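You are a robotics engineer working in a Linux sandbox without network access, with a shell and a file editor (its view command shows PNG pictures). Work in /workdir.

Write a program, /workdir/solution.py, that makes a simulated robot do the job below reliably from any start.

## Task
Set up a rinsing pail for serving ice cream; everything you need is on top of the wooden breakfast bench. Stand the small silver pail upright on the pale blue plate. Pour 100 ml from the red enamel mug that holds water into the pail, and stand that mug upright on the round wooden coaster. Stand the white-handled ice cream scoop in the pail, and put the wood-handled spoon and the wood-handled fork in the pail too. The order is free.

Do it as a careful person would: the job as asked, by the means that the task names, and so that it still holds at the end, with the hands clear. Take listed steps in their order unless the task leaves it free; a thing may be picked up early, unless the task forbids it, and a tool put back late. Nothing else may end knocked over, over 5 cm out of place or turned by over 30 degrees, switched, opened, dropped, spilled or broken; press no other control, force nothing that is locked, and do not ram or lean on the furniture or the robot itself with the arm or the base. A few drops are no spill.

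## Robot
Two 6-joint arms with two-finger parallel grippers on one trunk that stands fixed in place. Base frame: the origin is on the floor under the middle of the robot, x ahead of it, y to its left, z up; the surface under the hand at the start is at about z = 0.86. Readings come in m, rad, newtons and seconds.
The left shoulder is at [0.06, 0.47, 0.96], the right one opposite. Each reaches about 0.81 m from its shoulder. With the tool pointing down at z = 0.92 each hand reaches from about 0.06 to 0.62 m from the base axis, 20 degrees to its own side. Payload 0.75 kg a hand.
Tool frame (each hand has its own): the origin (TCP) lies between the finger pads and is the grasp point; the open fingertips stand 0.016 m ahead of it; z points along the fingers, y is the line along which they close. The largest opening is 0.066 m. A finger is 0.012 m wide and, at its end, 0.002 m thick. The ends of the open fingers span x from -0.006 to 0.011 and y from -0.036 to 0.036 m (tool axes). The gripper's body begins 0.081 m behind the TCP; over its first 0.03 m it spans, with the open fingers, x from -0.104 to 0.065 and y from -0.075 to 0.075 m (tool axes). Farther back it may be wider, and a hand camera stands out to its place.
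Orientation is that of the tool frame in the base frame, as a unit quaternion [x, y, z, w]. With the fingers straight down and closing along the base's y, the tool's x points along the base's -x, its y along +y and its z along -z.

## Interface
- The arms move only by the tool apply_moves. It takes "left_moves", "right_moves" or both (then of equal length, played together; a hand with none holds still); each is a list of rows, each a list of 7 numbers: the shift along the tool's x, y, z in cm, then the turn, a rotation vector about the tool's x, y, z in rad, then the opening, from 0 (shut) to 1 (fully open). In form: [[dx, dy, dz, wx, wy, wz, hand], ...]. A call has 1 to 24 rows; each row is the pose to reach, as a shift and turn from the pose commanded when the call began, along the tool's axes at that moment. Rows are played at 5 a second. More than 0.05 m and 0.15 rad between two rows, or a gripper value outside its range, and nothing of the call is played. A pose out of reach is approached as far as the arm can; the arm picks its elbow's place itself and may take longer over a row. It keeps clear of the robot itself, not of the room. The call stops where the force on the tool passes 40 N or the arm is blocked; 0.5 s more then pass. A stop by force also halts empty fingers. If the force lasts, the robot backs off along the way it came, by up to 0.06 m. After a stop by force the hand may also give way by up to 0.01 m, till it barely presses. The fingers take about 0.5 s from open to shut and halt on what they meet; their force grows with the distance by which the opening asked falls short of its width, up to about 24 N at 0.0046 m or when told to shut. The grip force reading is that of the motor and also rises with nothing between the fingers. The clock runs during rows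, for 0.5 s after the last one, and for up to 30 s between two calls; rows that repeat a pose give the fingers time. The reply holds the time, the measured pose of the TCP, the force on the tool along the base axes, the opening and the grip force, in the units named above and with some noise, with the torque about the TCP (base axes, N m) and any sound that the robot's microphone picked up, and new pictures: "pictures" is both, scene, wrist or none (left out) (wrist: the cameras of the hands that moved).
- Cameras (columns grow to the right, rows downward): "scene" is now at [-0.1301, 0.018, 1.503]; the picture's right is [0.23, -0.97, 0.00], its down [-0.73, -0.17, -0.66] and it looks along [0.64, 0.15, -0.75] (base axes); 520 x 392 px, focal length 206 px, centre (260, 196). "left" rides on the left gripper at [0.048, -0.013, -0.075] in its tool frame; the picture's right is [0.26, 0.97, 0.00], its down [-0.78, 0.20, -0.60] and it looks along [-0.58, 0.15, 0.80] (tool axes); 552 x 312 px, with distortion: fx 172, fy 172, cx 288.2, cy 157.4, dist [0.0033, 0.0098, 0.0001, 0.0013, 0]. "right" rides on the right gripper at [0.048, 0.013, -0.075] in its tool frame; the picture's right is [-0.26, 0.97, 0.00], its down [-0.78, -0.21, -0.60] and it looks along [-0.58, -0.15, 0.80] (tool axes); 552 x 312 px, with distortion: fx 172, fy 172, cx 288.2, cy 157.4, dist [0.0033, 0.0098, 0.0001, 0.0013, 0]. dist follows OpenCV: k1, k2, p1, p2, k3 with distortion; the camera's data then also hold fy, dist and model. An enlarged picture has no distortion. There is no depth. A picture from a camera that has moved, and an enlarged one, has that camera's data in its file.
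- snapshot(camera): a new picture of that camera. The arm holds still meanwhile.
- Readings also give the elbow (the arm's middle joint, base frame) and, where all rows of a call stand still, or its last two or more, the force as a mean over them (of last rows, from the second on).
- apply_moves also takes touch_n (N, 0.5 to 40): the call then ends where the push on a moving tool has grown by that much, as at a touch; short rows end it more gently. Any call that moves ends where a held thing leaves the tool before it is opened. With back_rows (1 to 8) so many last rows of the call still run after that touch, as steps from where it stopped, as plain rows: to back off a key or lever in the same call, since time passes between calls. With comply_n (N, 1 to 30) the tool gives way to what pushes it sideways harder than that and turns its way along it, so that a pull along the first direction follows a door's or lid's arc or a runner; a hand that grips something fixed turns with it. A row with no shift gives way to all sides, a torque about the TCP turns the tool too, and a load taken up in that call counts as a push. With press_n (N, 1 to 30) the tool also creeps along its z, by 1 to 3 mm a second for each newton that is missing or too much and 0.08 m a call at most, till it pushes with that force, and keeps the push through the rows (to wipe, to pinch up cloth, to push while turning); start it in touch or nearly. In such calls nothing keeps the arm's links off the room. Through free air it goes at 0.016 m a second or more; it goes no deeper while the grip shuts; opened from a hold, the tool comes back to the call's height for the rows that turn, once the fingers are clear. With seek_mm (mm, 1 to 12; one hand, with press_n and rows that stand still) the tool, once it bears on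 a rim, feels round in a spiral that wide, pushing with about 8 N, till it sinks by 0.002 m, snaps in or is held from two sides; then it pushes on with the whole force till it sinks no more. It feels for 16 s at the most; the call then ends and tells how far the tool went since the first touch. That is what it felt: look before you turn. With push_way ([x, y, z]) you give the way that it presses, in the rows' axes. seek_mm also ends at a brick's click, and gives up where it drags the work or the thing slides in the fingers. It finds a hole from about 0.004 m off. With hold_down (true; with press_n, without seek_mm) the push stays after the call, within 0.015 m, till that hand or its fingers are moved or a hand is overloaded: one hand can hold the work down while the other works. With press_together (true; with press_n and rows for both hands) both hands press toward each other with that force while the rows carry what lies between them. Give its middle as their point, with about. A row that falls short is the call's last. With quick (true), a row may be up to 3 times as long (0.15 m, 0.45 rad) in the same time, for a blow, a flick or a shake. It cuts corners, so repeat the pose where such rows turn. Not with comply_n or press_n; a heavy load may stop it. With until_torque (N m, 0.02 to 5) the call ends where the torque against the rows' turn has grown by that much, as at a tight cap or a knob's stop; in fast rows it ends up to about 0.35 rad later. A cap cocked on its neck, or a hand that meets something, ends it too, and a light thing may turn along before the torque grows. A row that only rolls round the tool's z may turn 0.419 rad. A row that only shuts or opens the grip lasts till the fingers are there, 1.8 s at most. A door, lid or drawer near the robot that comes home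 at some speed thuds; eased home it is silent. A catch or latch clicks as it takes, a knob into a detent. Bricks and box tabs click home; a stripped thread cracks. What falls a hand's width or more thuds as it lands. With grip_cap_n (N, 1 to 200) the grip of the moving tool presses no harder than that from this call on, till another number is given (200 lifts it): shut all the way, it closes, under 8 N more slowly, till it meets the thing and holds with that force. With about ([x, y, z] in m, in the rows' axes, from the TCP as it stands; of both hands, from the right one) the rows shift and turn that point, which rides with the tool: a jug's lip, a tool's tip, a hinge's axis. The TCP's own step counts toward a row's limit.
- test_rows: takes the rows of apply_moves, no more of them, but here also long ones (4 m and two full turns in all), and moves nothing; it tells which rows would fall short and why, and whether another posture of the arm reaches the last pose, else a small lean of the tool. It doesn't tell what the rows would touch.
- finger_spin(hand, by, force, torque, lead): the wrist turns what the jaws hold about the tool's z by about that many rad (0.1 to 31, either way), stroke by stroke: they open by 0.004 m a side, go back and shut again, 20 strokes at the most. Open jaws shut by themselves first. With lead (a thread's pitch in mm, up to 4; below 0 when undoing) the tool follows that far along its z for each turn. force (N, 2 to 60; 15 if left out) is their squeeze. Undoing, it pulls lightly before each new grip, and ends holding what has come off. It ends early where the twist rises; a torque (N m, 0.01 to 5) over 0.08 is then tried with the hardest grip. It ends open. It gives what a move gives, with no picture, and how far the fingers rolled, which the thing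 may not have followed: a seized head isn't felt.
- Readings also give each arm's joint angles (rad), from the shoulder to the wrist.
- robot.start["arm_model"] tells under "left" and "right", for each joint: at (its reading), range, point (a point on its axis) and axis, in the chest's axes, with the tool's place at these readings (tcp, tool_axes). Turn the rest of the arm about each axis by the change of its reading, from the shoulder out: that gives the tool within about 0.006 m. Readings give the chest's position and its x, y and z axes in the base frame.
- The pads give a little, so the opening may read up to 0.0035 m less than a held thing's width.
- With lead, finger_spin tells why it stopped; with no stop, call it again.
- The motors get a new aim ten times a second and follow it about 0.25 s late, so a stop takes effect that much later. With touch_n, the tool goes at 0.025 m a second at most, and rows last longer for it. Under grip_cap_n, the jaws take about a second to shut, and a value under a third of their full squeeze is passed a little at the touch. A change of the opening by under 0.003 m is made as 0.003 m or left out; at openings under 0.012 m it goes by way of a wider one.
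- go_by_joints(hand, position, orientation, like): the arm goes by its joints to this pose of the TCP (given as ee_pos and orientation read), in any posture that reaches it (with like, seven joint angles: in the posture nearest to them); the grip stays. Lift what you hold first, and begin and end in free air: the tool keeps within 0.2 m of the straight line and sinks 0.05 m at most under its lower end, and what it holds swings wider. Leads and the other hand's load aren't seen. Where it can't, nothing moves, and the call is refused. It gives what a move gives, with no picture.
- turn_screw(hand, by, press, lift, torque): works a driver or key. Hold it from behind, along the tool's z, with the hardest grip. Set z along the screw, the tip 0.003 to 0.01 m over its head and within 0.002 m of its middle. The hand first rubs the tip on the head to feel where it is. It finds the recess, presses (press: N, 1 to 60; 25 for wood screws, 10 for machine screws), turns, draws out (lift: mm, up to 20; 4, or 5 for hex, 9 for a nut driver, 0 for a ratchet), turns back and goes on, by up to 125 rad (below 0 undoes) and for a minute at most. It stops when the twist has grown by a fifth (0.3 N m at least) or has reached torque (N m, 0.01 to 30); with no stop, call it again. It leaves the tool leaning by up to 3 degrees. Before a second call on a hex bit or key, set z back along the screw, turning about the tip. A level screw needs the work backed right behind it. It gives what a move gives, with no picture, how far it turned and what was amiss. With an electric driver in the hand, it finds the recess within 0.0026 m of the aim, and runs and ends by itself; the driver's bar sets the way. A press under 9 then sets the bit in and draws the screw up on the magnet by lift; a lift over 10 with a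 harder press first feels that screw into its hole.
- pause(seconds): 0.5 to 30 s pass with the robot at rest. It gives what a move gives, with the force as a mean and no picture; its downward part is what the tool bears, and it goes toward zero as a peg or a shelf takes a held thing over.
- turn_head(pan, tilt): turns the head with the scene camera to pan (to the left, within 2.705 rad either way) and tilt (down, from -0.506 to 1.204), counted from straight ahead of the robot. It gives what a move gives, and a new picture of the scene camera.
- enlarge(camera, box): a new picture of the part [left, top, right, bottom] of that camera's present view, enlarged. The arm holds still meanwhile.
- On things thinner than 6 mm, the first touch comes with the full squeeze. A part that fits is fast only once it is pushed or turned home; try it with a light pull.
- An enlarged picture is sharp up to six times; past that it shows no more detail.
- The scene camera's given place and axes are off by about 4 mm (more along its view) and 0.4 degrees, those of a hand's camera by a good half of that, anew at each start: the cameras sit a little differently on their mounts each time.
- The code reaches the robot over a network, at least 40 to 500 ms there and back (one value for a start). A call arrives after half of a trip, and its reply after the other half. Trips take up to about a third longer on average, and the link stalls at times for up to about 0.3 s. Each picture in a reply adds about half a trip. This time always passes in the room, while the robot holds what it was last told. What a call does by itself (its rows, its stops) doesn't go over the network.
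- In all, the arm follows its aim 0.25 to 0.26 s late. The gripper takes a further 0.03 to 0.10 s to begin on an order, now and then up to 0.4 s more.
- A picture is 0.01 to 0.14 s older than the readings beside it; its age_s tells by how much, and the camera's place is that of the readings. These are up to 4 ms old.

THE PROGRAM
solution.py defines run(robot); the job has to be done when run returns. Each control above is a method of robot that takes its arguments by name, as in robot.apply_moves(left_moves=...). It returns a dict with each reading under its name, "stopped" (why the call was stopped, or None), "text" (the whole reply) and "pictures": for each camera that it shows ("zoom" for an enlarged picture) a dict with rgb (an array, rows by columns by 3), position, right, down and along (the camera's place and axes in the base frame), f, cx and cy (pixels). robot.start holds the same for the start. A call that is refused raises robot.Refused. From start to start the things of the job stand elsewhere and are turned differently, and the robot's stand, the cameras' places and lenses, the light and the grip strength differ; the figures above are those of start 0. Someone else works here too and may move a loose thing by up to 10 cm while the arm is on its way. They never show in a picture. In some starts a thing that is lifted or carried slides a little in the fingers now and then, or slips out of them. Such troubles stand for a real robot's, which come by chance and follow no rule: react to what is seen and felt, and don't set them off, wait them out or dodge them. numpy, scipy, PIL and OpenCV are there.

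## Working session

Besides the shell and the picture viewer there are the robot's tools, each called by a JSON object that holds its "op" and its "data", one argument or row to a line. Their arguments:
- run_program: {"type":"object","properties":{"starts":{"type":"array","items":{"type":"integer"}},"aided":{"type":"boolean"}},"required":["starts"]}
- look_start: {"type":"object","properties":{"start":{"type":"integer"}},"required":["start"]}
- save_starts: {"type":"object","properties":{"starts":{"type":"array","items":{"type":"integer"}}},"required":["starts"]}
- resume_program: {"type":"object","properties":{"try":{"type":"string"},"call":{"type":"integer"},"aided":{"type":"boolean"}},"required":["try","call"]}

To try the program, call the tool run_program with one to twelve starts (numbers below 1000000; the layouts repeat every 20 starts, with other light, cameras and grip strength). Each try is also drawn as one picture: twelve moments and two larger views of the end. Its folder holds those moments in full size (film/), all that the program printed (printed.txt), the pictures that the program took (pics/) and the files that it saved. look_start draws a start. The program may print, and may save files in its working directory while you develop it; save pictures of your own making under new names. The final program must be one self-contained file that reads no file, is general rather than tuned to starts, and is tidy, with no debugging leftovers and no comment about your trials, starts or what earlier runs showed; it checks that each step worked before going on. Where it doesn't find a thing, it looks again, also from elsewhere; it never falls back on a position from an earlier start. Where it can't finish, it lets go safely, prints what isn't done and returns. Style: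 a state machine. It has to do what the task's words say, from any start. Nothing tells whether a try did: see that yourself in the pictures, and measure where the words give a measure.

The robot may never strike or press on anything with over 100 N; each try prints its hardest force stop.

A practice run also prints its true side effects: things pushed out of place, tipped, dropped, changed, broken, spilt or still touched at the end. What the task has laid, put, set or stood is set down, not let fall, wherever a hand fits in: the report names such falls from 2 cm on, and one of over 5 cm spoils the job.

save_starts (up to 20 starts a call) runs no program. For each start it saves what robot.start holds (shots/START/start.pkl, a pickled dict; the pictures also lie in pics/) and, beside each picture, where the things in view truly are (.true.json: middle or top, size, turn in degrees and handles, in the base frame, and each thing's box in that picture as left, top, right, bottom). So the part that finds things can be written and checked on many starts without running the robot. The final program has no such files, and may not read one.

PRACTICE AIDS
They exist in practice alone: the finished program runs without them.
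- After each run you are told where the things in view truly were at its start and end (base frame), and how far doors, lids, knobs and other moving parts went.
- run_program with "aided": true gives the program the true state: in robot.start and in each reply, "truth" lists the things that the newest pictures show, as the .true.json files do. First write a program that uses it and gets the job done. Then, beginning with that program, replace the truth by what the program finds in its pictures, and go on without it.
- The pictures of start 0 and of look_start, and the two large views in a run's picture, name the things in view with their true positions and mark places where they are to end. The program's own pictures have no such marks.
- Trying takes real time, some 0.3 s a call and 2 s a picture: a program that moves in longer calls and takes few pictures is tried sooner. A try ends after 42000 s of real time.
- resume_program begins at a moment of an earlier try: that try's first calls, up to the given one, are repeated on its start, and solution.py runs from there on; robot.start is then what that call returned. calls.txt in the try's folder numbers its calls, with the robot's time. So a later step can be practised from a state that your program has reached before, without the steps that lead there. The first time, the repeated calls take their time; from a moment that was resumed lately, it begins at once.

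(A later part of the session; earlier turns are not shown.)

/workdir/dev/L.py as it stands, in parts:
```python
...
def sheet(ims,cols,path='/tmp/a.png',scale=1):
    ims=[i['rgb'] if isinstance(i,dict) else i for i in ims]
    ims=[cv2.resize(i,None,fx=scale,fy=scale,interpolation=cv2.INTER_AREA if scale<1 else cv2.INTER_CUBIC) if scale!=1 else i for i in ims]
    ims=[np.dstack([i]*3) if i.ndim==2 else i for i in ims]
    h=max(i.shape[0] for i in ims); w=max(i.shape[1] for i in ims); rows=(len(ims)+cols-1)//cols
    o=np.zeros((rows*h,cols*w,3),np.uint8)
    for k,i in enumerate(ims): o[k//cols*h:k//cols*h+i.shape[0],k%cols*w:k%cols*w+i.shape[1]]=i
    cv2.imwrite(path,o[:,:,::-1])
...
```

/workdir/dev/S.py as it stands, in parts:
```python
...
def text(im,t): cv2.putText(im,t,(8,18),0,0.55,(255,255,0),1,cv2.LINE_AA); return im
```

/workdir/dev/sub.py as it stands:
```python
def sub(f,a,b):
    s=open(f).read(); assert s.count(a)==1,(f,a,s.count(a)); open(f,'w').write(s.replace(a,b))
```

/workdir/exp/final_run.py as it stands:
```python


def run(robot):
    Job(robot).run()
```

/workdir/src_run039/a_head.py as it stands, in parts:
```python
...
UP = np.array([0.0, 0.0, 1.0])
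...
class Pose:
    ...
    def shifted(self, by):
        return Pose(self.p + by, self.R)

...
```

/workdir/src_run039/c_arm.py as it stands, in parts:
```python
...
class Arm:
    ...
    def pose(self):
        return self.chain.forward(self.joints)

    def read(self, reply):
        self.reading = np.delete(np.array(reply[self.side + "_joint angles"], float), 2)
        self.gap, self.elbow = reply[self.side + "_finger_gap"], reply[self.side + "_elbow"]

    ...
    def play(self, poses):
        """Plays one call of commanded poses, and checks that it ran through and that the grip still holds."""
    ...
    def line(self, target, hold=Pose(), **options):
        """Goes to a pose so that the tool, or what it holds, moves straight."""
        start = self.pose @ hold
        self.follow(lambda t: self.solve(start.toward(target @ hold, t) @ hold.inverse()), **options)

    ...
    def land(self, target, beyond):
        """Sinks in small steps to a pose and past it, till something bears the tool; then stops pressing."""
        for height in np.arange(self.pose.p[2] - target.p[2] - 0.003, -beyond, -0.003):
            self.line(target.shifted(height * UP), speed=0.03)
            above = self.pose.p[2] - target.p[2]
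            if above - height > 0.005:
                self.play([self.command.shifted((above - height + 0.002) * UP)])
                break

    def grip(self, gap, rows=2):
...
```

View /tmp/a.png

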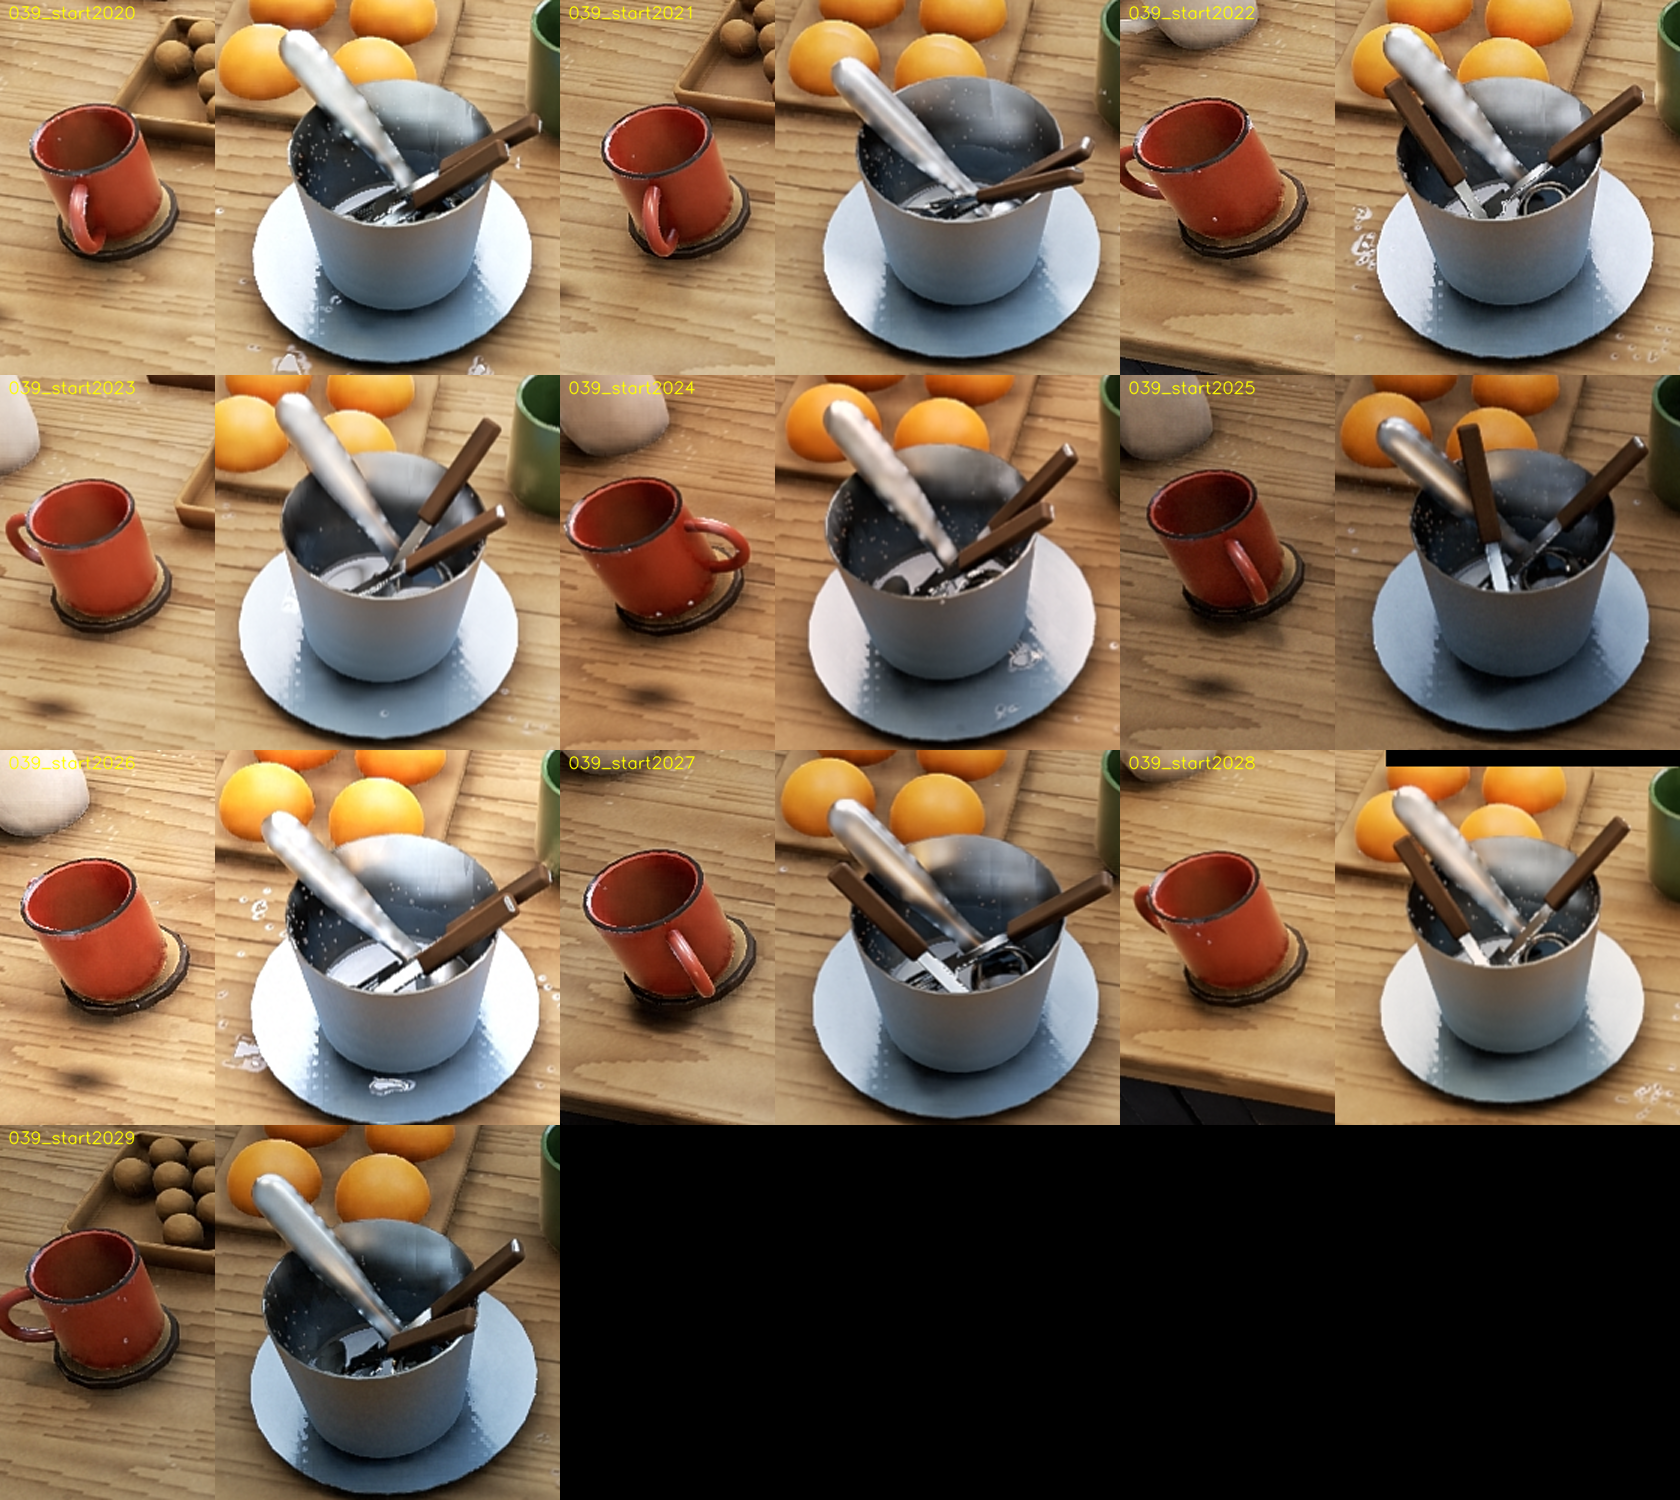

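```bash
cd /workdir && sed -n 195,240p runs/039_start2026/calls.txt | paste - - - ; ls runs/039_start2026/pics | grep png | tail -32 | paste - - - - - - - -; cat dev/land.py | head -30; cat dev/trace.py
```

```text
195 347.0 s apply_moves	196 351.1 s apply_moves	197 355.1 s apply_moves
198 359.3 s apply_moves	199 360.2 s go_by_joints	200 360.2 s enlarge
201 360.4 s enlarge	202 360.5 s enlarge	203 360.6 s enlarge
204 376.5 s apply_moves	205 380.1 s apply_moves	206 381.2 s pause
207 381.3 s snapshot	208 383.6 s pause	209 383.7 s snapshot
210 385.7 s apply_moves	211 386.8 s pause	212 386.9 s snapshot
213 388.6 s apply_moves	214 389.8 s apply_moves	215 391.0 s apply_moves
216 392.2 s apply_moves	217 393.4 s apply_moves	218 394.6 s apply_moves
219 395.8 s apply_moves	220 396.9 s pause	221 396.9 s snapshot
222 398.0 s apply_moves	223 399.1 s apply_moves	224 401.3 s apply_moves
225 404.9 s apply_moves	226 408.5 s apply_moves	227 409.4 s go_by_joints
228 409.5 s enlarge	229 409.6 s enlarge	230 409.7 s enlarge
231 409.9 s enlarge	232 423.9 s apply_moves	233 427.6 s apply_moves
234 428.6 s pause	235 428.7 s snapshot	236 430.6 s pause
237 430.7 s snapshot	238 432.7 s apply_moves	239 433.8 s pause
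240 433.9 s snapshot		
203_right.png	205_right.png	208_right.png	218_right.png	225_zoom.png	235_zoom.png	236_zoom.png	237_zoom.png
238_zoom.png	243_right.png	245_right.png	248_right.png	258_right.png	265_zoom.png	266_zoom.png	267_zoom.png
268_zoom.png	273_right.png	275_right.png	278_right.png	288_right.png	296_zoom.png	305_zoom.png	306_zoom.png
307_zoom.png	308_zoom.png	309_zoom.png	310_zoom.png	311_zoom.png	312_zoom.png	317_left.png	318_zoom.png
exec(open('/workdir/dev/S.py').read())
rows=[]
for r in runs(*sys.argv[1:]):
    for j,_,d in r.states('take'):
        if d['thing'] not in('fork','spoon'): continue
        side=d['arm']; r.err=d['errors']; I=[j-7,j-6,j-5,j-4,j-3,j-2,j+1,j+2]
        F=[r.log[i][2].get(side+'_force',[0,0,np.nan])[2] for i in I]; Z=[1e3*(r.tcp(i,side).p[2]-.86) for i in I]; T=r.tcp(j-2,side)
        print(r.name[:3],r.name[-4:],d['thing'][:2],side[0],'Fz',' '.join('%3.0f'%f for f in F),'| z',' '.join('%4.1f'%z for z in Z),'| lean %4.1f pitch %2.0f q2 %.2f q4 %.2f'%(np.degrees(np.arcsin(T.R[2,1])),np.degrees(np.arccos(-T.R[2,2])),*r.reading(j-2,side)[[2,4]]),'gap',r.log[j+1][2][side+'_finger_gap'],r.log[j+2][2][side+'_finger_gap'])
# usage: trace.py RUNPAT [from to] : prints calls and changes of the true poses
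exec(open('/workdir/dev/S.py').read())
a,b=(int(sys.argv[2]),int(sys.argv[3])) if len(sys.argv)>2 else (1,10**6)
for r in runs(sys.argv[1]):
    last={}
    for i,(n,k,d) in enumerate(r.log):
        ch=[]
        for name,t in r.truth(i).items():
            key=(t['centre'],t['yaw'],t['tilt'],t['foot_top_z'][0])
            if last.get(name)!=key: ch.append('%s %s y%d t%d f%.3f'%((name,)+key)); last[name]=key
        if a<=i<=b and (ch or len(sys.argv)>2):
            st=r.state_at(i); side=st[2]['arm'] or 'left'
            print(i,'%.1f'%d.get('time_s',0),n[:8],st[1],r.tcp(i,side).p.round(3),d.get(side+'_finger_gap',''),d.get(side+'_force',''),(d.get('stopped') or '')[:70],'|',' ; '.join(ch))
```

```bash
cd /workdir && export OMP_NUM_THREADS=1; python3 - <<'EOF'
exec(open('/workdir/dev/S.py').read())
d='/workdir/runs/039_start2026/pics/'
ims=[text(cv2.resize(cv2.imread(d+n+'_right.png')[:,:,::-1],None,fx=1.5,fy=1.5,interpolation=cv2.INTER_CUBIC).copy(),n) for n in ('248','258','278','288')]
sheet(ims,2)
EOF
cp /tmp/a.png /tmp/b.png; python3 dev/land.py 035 037 038 | cut -c1-200
```

```text
035 2006 fo r Fz   6   6   8  15  21  10  10   6 | z 20.5 15.9 16.1 15.6 15.7 15.6 15.7 15.7 | lean -0.1 pitch 14 q2 1.63 q4 0.93 gap 0.0242 0.014
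035 2006 sp r Fz   8   8   8  19  33  16  24   3 | z 19.1 16.2 13.3 12.8 12.2 12.5 12.7 12.9 | lean  0.4 pitch 29 q2 2.58 q4 0.64 gap 0.0261 0.0246
035 2006 sp r Fz   8   8   8  16  28  12  22  -2 | z 23.2 20.2 16.9 15.8 15.9 15.7 15.5 15.1 | lean  0.2 pitch 29 q2 2.62 q4 0.61 gap 0.0265 0.0218
035 2006 sp r Fz   8   8  11  18  34  12   8   6 | z 23.6 20.7 18.2 17.8 18.2 18.1 16.6 16.1 | lean  0.4 pitch 29 q2 2.64 q4 0.58 gap 0.0234 0.014
035 2010 fo r Fz   6   5  13  23  29  12   9  12 | z 22.6 18.7 17.8 17.3 18.1 17.4 18.1 18.1 | lean  0.2 pitch 29 q2 2.15 q4 0.98 gap 0.0238 0.0138
035 2010 sp r Fz   5   6   6  17  22  15  13  14 | z 20.3 16.6 15.8 15.1 15.5 15.5 15.1 15.0 | lean -0.7 pitch 15 q2 1.77 q4 1.08 gap 0.0246 0.0138
035 2016 fo r Fz   6   6   9  16  21  10  12  12 | z 23.7 19.4 18.4 17.8 18.4 18.3 18.8 18.8 | lean  0.4 pitch 14 q2 1.95 q4 0.92 gap 0.0247 0.0141
035 2016 sp r Fz   4   3  11  20  22  15  12  12 | z 19.8 16.8 16.3 15.7 15.6 15.7 15.6 15.7 | lean  0.1 pitch 14 q2 1.83 q4 1.19 gap 0.0251 0.0137
035 2016 sp l Fz   6   5  -0   9  12   8   8   8 | z 21.8 15.6 15.3 15.3 15.4 15.4 15.4 15.4 | lean -0.0 pitch 29 q2 1.32 q4 0.81 gap 0.0243 0.0141
037 1106 fo r Fz   7   7  14  17  19   3   2   2 | z 17.8 15.8 15.9 14.8 15.2 15.5 15.5 16.0 | lean -0.1 pitch 15 q2 1.64 q4 0.92 gap 0.0227 0.0139
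037 1106 sp r Fz   3   8   6   8   8   8   8   9 | z 22.9 19.8 16.5 13.6 10.6  8.6  7.7  7.7 | lean  0.6 pitch 29 q2 2.57 q4 0.65 gap 0.0228 0.0137
037 1121 fo r Fz   6   6   1   6  15   1   4   3 | z 21.9 17.2 15.6 15.9 16.3 15.9 15.6 15.6 | lean  0.1 pitch  0 q2 1.26 q4 1.24 gap 0.023 0.0141
037 1121 sp r Fz   6   7   7  18  25   7   3   3 | z 21.3 19.0 17.2 16.3 16.4 16.5 16.5 16.6 | lean  0.4 pitch 14 q2 1.98 q4 1.10 gap 0.0232 0.0141
037 1121 sp l Fz nan   6   6   8  11   2   5   5 | z 39.5 22.4 17.7 18.2 18.4 17.3 17.3 17.3 | lean  0.0 pitch 29 q2 1.24 q4 0.96 gap 0.0238 0.0141
037 1137 fo r Fz   6   6   8  13  20   6   4   5 | z 23.4 19.7 18.2 18.5 18.1 18.8 18.6 18.5 | lean  0.1 pitch 29 q2 1.86 q4 0.84 gap 0.0245 0.0137
037 1137 sp r Fz   6   7   7   7   6   6   7   4 | z 22.5 19.7 16.5 13.3 10.2  7.6  7.4  6.6 | lean  0.1 pitch 14 q2 2.15 q4 0.86 gap 0.0227 0.0137
037 2006 fo r Fz   5   2   8  17  19   6   3   8 | z 17.3 15.9 15.6 15.0 15.1 16.1 15.9 15.9 | lean -0.3 pitch 15 q2 1.28 q4 1.04 gap 0.0234 0.014
037 2006 sp r Fz   7   7   7  13  24   3   1   2 | z 22.9 20.0 17.6 15.4 15.4 15.5 15.6 15.7 | lean  0.1 pitch 14 q2 2.17 q4 1.06 gap 0.023 0.014
037 2010 fo r Fz   7   4   6   8  17  -3  -2  -0 | z 24.8 22.1 20.0 18.0 18.0 18.0 17.9 17.9 | lean  0.8 pitch 15 q2 2.10 q4 0.93 gap 0.023 0.0138
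037 2010 sp r Fz   6   6   7  14  19   4   3   4 | z 23.5 20.2 17.4 17.4 17.5 17.6 17.7 17.6 | lean -0.1 pitch 14 q2 1.72 q4 1.15 gap 0.0227 0.0138
038 1103 fo r Fz   6   6   7  14  20  10   8   6 | z 22.7 18.4 16.1 16.2 16.1 16.6 16.5 16.5 | lean -0.1 pitch 14 q2 1.64 q4 0.95 gap 0.0231 0.0138
038 1103 sp r Fz   6   5   6  10  15   5   2   4 | z 22.8 19.4 16.0 16.0 16.0 15.9 16.0 15.9 | lean -0.0 pitch 29 q2 1.69 q4 1.52 gap 0.023 0.0139
038 1124 fo r Fz   7   3  11  22  28   2   3   5 | z 21.5 16.6 15.9 16.1 15.7 15.9 15.9 15.9 | lean  0.3 pitch  0 q2 2.06 q4 0.94 gap 0.023 0.014
038 1124 sp l Fz   4   9  12  15  15   2   6   8 | z 17.5 16.6 16.1 16.3 16.5 16.3 16.3 16.3 | lean  0.1 pitch 14 q2 1.28 q4 1.02 gap 0.0234 0.014
038 2010 fo r Fz   7   6   6  15  24   6   5   5 | z 23.6 21.8 18.6 18.7 18.0 18.6 18.4 18.4 | lean  0.2 pitch 29 q2 2.15 q4 0.98 gap 0.024 0.0138
038 2010 sp r Fz   7   6  12  17  22   2   2   3 | z 20.2 16.2 15.4 15.1 15.5 15.5 15.5 15.5 | lean -0.0 pitch  0 q2 1.76 q4 1.08 gap 0.0227 0.0138
```

View /tmp/b.png

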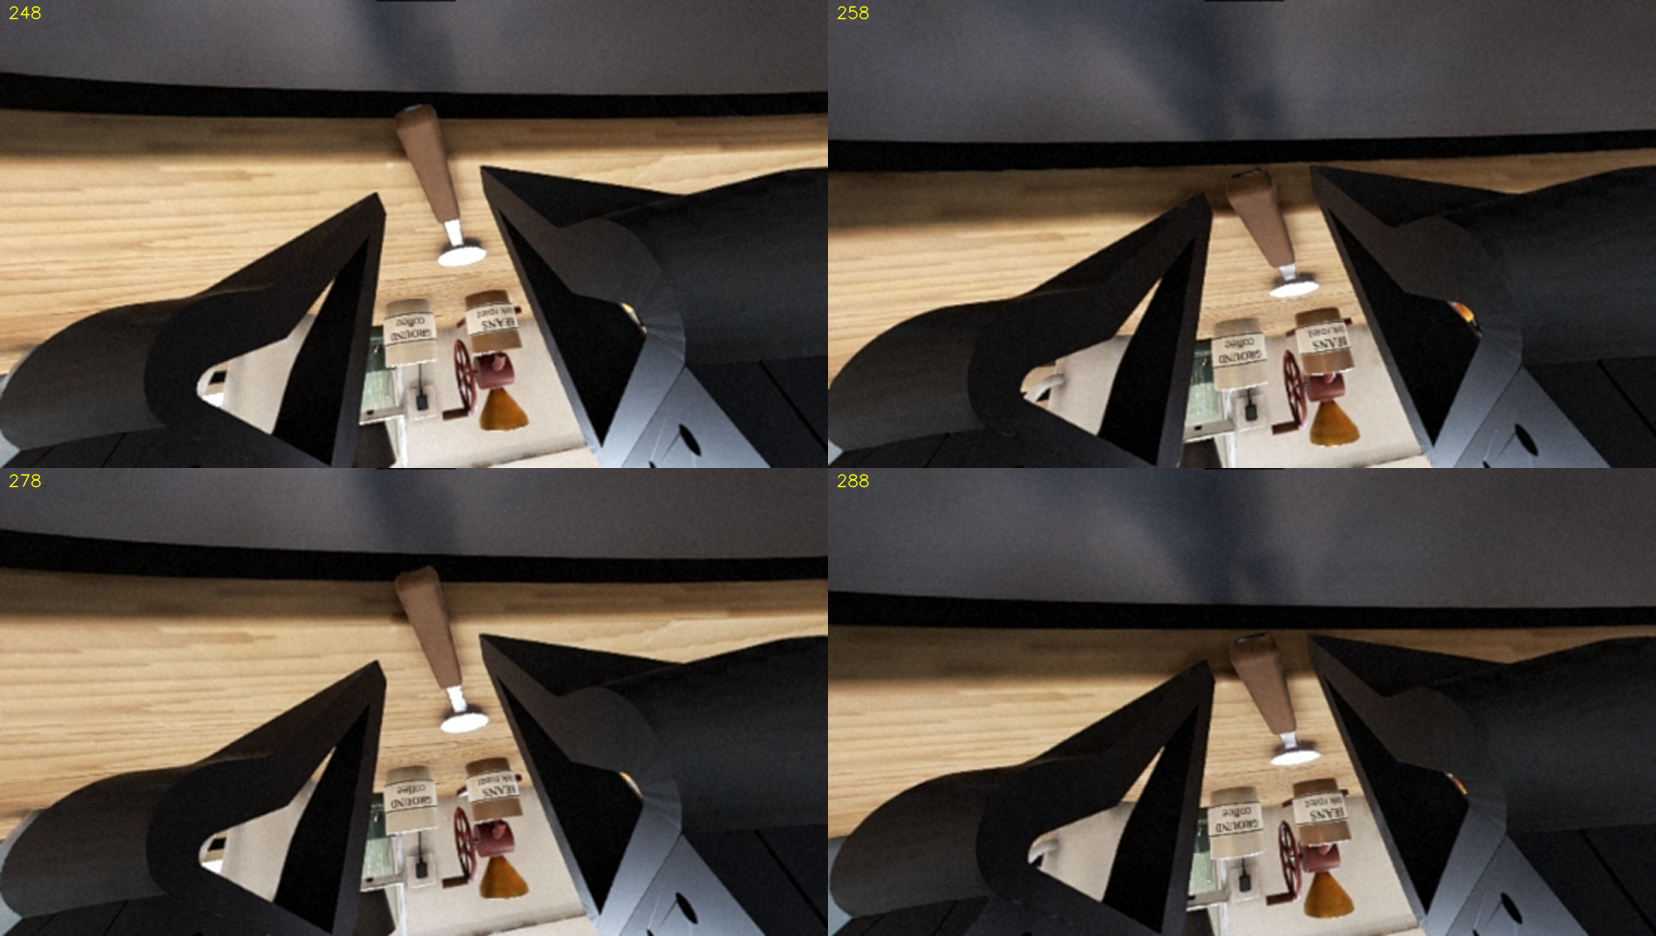

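```bash
cd /workdir; cat > solution.py <<'EOF'
import numpy as np
def show(tag,r):
    print(tag,r['right_ee_pos'],r['right_orientation'],'F',r['right_force'],'T',r['right_torque'],'gap',r['right_finger_gap'],r['right_gripper_force'],r['stopped'] if 'stopped' in r else '')
def run(robot):
    show('start',robot.start); print(robot.start['right_joint angles'])
    show('pause',robot.pause(seconds=0.5))
    show('close',robot.apply_moves(right_moves=[[0,0,0,0,0,0,.023/.066]]*2))
    show('pause',robot.pause(seconds=0.5))
EOF
```

```text
(no output)
```

{"op": "resume_program", "data": {
  "try": "039_start2026",
  "call": 219,
  "aided": true
}}

```text
start 2026: the program ran to its end; ended at 399 s after 3 calls; force stops 1, the hardest at 56 N; side effects: none; picture: runs/040_start2026/film.png
truly, at the start (base frame, m): ice pail middle [0.38, -0.03, 0.91], turned 90.0 degrees; dessert plate middle [0.34, 0.15, 0.866], turned 90.0 degrees; enamel camping mug middle [0.38, 0.348, 0.897], turned 90.0 degrees; birch coaster middle [0.366, 0.56, 0.864], turned 135.0 degrees; ice cream scoop middle [0.226, 0.415, 0.873], turned 77.0 degrees; wood-handled spoon middle [0.244, -0.21, 0.864], turned -71.0 degrees; wood-handled fork middle [0.286, -0.095, 0.864], turned 90.0 degrees; enamel water jug middle [0.523, -0.43, 0.945], turned -150.0 degrees; halved orange middle [0.508, 0.295, 0.892], turned -150.0 degrees; halved orange middle [0.508, 0.205, 0.892], turned 170.0 degrees; walnut middle [0.488, 0.432, 0.881], turned 130.0 degrees; walnut middle [0.518, 0.416, 0.881], turned -20.0 degrees; batter jug middle [0.533, -0.668, 0.92], turned -110.0 degrees; walnut middle [0.516, 0.451, 0.881], turned 80.0 degrees; small cutting board middle [0.55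, 0.25, 0.867], turned 90.0 degrees; walnut middle [0.549, 0.433, 0.881], turned -170.0 degrees
truly, at the end (base frame, m): ice pail middle [0.335, 0.147, 0.923], turned 66.0 degrees; dessert plate middle [0.34, 0.15, 0.866], turned 90.0 degrees; enamel camping mug middle [0.367, 0.576, 0.906], turned 70.0 degrees; birch coaster middle [0.366, 0.56, 0.864], turned 135.0 degrees; ice cream scoop middle [0.346, 0.164, 0.949], turned -98.0 degrees; wood-handled spoon middle [0.244, -0.211, 0.865], turned -70.0 degrees; wood-handled fork middle [0.332, 0.122, 0.945], turned 11.0 degrees; ground coffee jar middle [0.52, -0.23, 0.903], turned -90.0 degrees; coffee bean jar middle [0.52, -0.1, 0.903], turned -90.0 degrees; breakfast bench third top drawer middle [0.501, -0.282, 0.646], slid to 0.0 (shut 0.0, open 0.71); enamel water jug middle [0.523, -0.43, 0.945], turned -150.0 degrees; stoneware mug middle [0.511, 0.025, 0.905], turned -120.0 degrees
truly, parts that move: coffee brewer switch turns from 0 (shut) to 50 (open) degrees: -0 at the start, -0 to -0 on the way, -0 at the end; coffee mill crank turns from 0 (shut) to 360 (open) degrees: 0 at the start, 0 to 0 on the way, 0 at the end; breakfast bench third top drawer slides from 0 (shut) to 710 (open) mm: 0 at the start, 0 to 0 on the way, 0 at the end
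start [0.1612, -0.2261, 0.8729] [-0.156, 0.957, 0.072, 0.234] F [-13.1, -8.8, 27.9] T [-1.01, -0.6, -0.57] gap 0.0394 2.3 None
[1.489, -0.211, 0.0, 2.592, -0.757, 0.634, 1.759]
pause [0.1612, -0.2262, 0.8728] [-0.158, 0.957, 0.072, 0.234] F [-13.3, -10.0, 26.6] T [-0.92, -0.58, -0.49] gap 0.0394 2.3 None
close [0.1615, -0.2278, 0.8727] [-0.159, 0.956, 0.068, 0.235] F [-4.8, 5.5, 3.0] T [-0.35, -0.1, -0.32] gap 0.0367 0.1 stopped in row 1 (right hand): the force on the tool passed its limit at 56 N (the readings are from after the stop); the commanded pose is now the measured one
pause [0.1615, -0.2278, 0.8728] [-0.159, 0.956, 0.068, 0.235] F [-5.0, 5.1, 3.4] T [-0.41, -0.06, -0.34] gap 0.0365 0.1 None
```

```bash
cd /workdir && cat > solution.py <<'EOF'
import numpy as np
from scipy.spatial.transform import Rotation
def show(tag,r):
    print(tag,r['right_ee_pos'],'F',r['right_force'],'T',r['right_torque'],'gap',r['right_finger_gap'],r['right_gripper_force'],r['stopped'] if 'stopped' in r else '')
def run(robot):
    R=Rotation.from_quat(robot.start['right_orientation']).as_matrix()
    show('up',robot.apply_moves(right_moves=[list(R.T@[0,0,.6])+[0,0,0,.038/.066]]))
    show('pause',robot.pause(seconds=0.5))
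    show('close',robot.apply_moves(right_moves=[[0,0,0,0,0,0,.023/.066]]*2))
    show('shut',robot.apply_moves(right_moves=[[0,0,0,0,0,0,0]]*3))
EOF
```

```text
(no output)
```

{"op": "resume_program", "data": {
  "try": "039_start2026",
  "call": 219
}}

```text
start 2026: the program ran to its end; ended at 400 s after 4 calls; force stops 0; side effects: cabin spoon is still touched; picture: runs/041_start2026/film.png
truly, at the start (base frame, m): ice pail middle [0.38, -0.03, 0.91], turned 90.0 degrees; dessert plate middle [0.34, 0.15, 0.866], turned 90.0 degrees; enamel camping mug middle [0.38, 0.348, 0.897], turned 90.0 degrees; birch coaster middle [0.366, 0.56, 0.864], turned 135.0 degrees; ice cream scoop middle [0.226, 0.415, 0.873], turned 77.0 degrees; wood-handled spoon middle [0.244, -0.21, 0.864], turned -71.0 degrees; wood-handled fork middle [0.286, -0.095, 0.864], turned 90.0 degrees; enamel water jug middle [0.523, -0.43, 0.945], turned -150.0 degrees; halved orange middle [0.508, 0.295, 0.892], turned -150.0 degrees; halved orange middle [0.508, 0.205, 0.892], turned 170.0 degrees; walnut middle [0.488, 0.432, 0.881], turned 130.0 degrees; walnut middle [0.518, 0.416, 0.881], turned -20.0 degrees; batter jug middle [0.533, -0.668, 0.92], turned -110.0 degrees; walnut middle [0.516, 0.451, 0.881], turned 80.0 degrees; small cutting board middle [0.55, 0.25, 0.867], turned 90.0 degrees; walnut middle [0.549, 0.433, 0.881], turned -170.0 degrees
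truly, at the end (base frame, m): ice pail middle [0.335, 0.147, 0.923], turned 66.0 degrees; dessert plate middle [0.34, 0.15, 0.866], turned 90.0 degrees; enamel camping mug middle [0.367, 0.576, 0.906], turned 70.0 degrees; birch coaster middle [0.366, 0.56, 0.864], turned 135.0 degrees; ice cream scoop middle [0.346, 0.164, 0.949], turned -98.0 degrees; wood-handled spoon middle [0.245, -0.212, 0.865], turned -70.0 degrees; wood-handled fork middle [0.332, 0.122, 0.945], turned 11.0 degrees; ground coffee jar middle [0.52, -0.23, 0.903], turned -90.0 degrees; coffee bean jar middle [0.52, -0.1, 0.903], turned -90.0 degrees; breakfast bench third top drawer middle [0.501, -0.282, 0.646], slid to 0.0 (shut 0.0, open 0.71); enamel water jug middle [0.523, -0.43, 0.945], turned -150.0 degrees; stoneware mug middle [0.511, 0.025, 0.905], turned -120.0 degrees
truly, parts that move: breakfast bench third top drawer slides from 0 (shut) to 710 (open) mm: 0 at the start, 0 to 0 on the way, 0 at the end
up [0.1612, -0.227, 0.8727] F [-2.7, -1.9, 3.9] T [0.08, -0.11, 0.19] gap 0.0378 0.1 None
pause [0.1611, -0.227, 0.8728] F [-2.7, -2.9, 3.2] T [0.15, -0.1, 0.21] gap 0.0378 0.0 None
close [0.1618, -0.2291, 0.8727] F [0.5, -4.7, 0.6] T [0.21, 0.08, 0.18] gap 0.0227 0.1 None
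shut [0.1618, -0.2293, 0.8727] F [-2.3, -2.5, 1.7] T [-0.26, -0.28, -0.11] gap 0.014 20.3 None
```

```bash
cd /workdir && cat > /tmp/e2.py <<'EOF'
exec(open('dev/sub.py').read())
sub('src/c_arm.py','''        for height in np.arange(self.pose.p[2] - target.p[2] - 0.003, -beyond, -0.003):
            self.line(target.shifted(height * UP), speed=0.03)
            above = self.pose.p[2] - target.p[2]
            if above - height > 0.005:
                self.play([self.command.shifted((above - height + 0.002) * UP)])
                break
''','''        lag = 0.0
        for height in np.arange(self.pose.p[2] - target.p[2] - 0.003, -beyond, -0.003):
            self.line(target.shifted(height * UP), speed=0.03)
            lag = self.pose.p[2] - target.p[2] - height
            if lag > 0.005:
                break
        self.play([self.command.shifted((max(lag, 0) + 0.002) * UP)])
''')
EOF
python3 /tmp/e2.py; dev/mk.sh src/*.py exp/final_run.py && awk 'length>120' solution.py; diff solution.py src_run039/solution.txt
```

```text
396d395
<         lag = 0.0
399,400c398,400
<             lag = self.pose.p[2] - target.p[2] - height
<             if lag > 0.005:
---
>             above = self.pose.p[2] - target.p[2]
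>             if above - height > 0.005:
>                 self.play([self.command.shifted((above - height + 0.002) * UP)])
402d401
<         self.play([self.command.shifted((max(lag, 0) + 0.002) * UP)])
```

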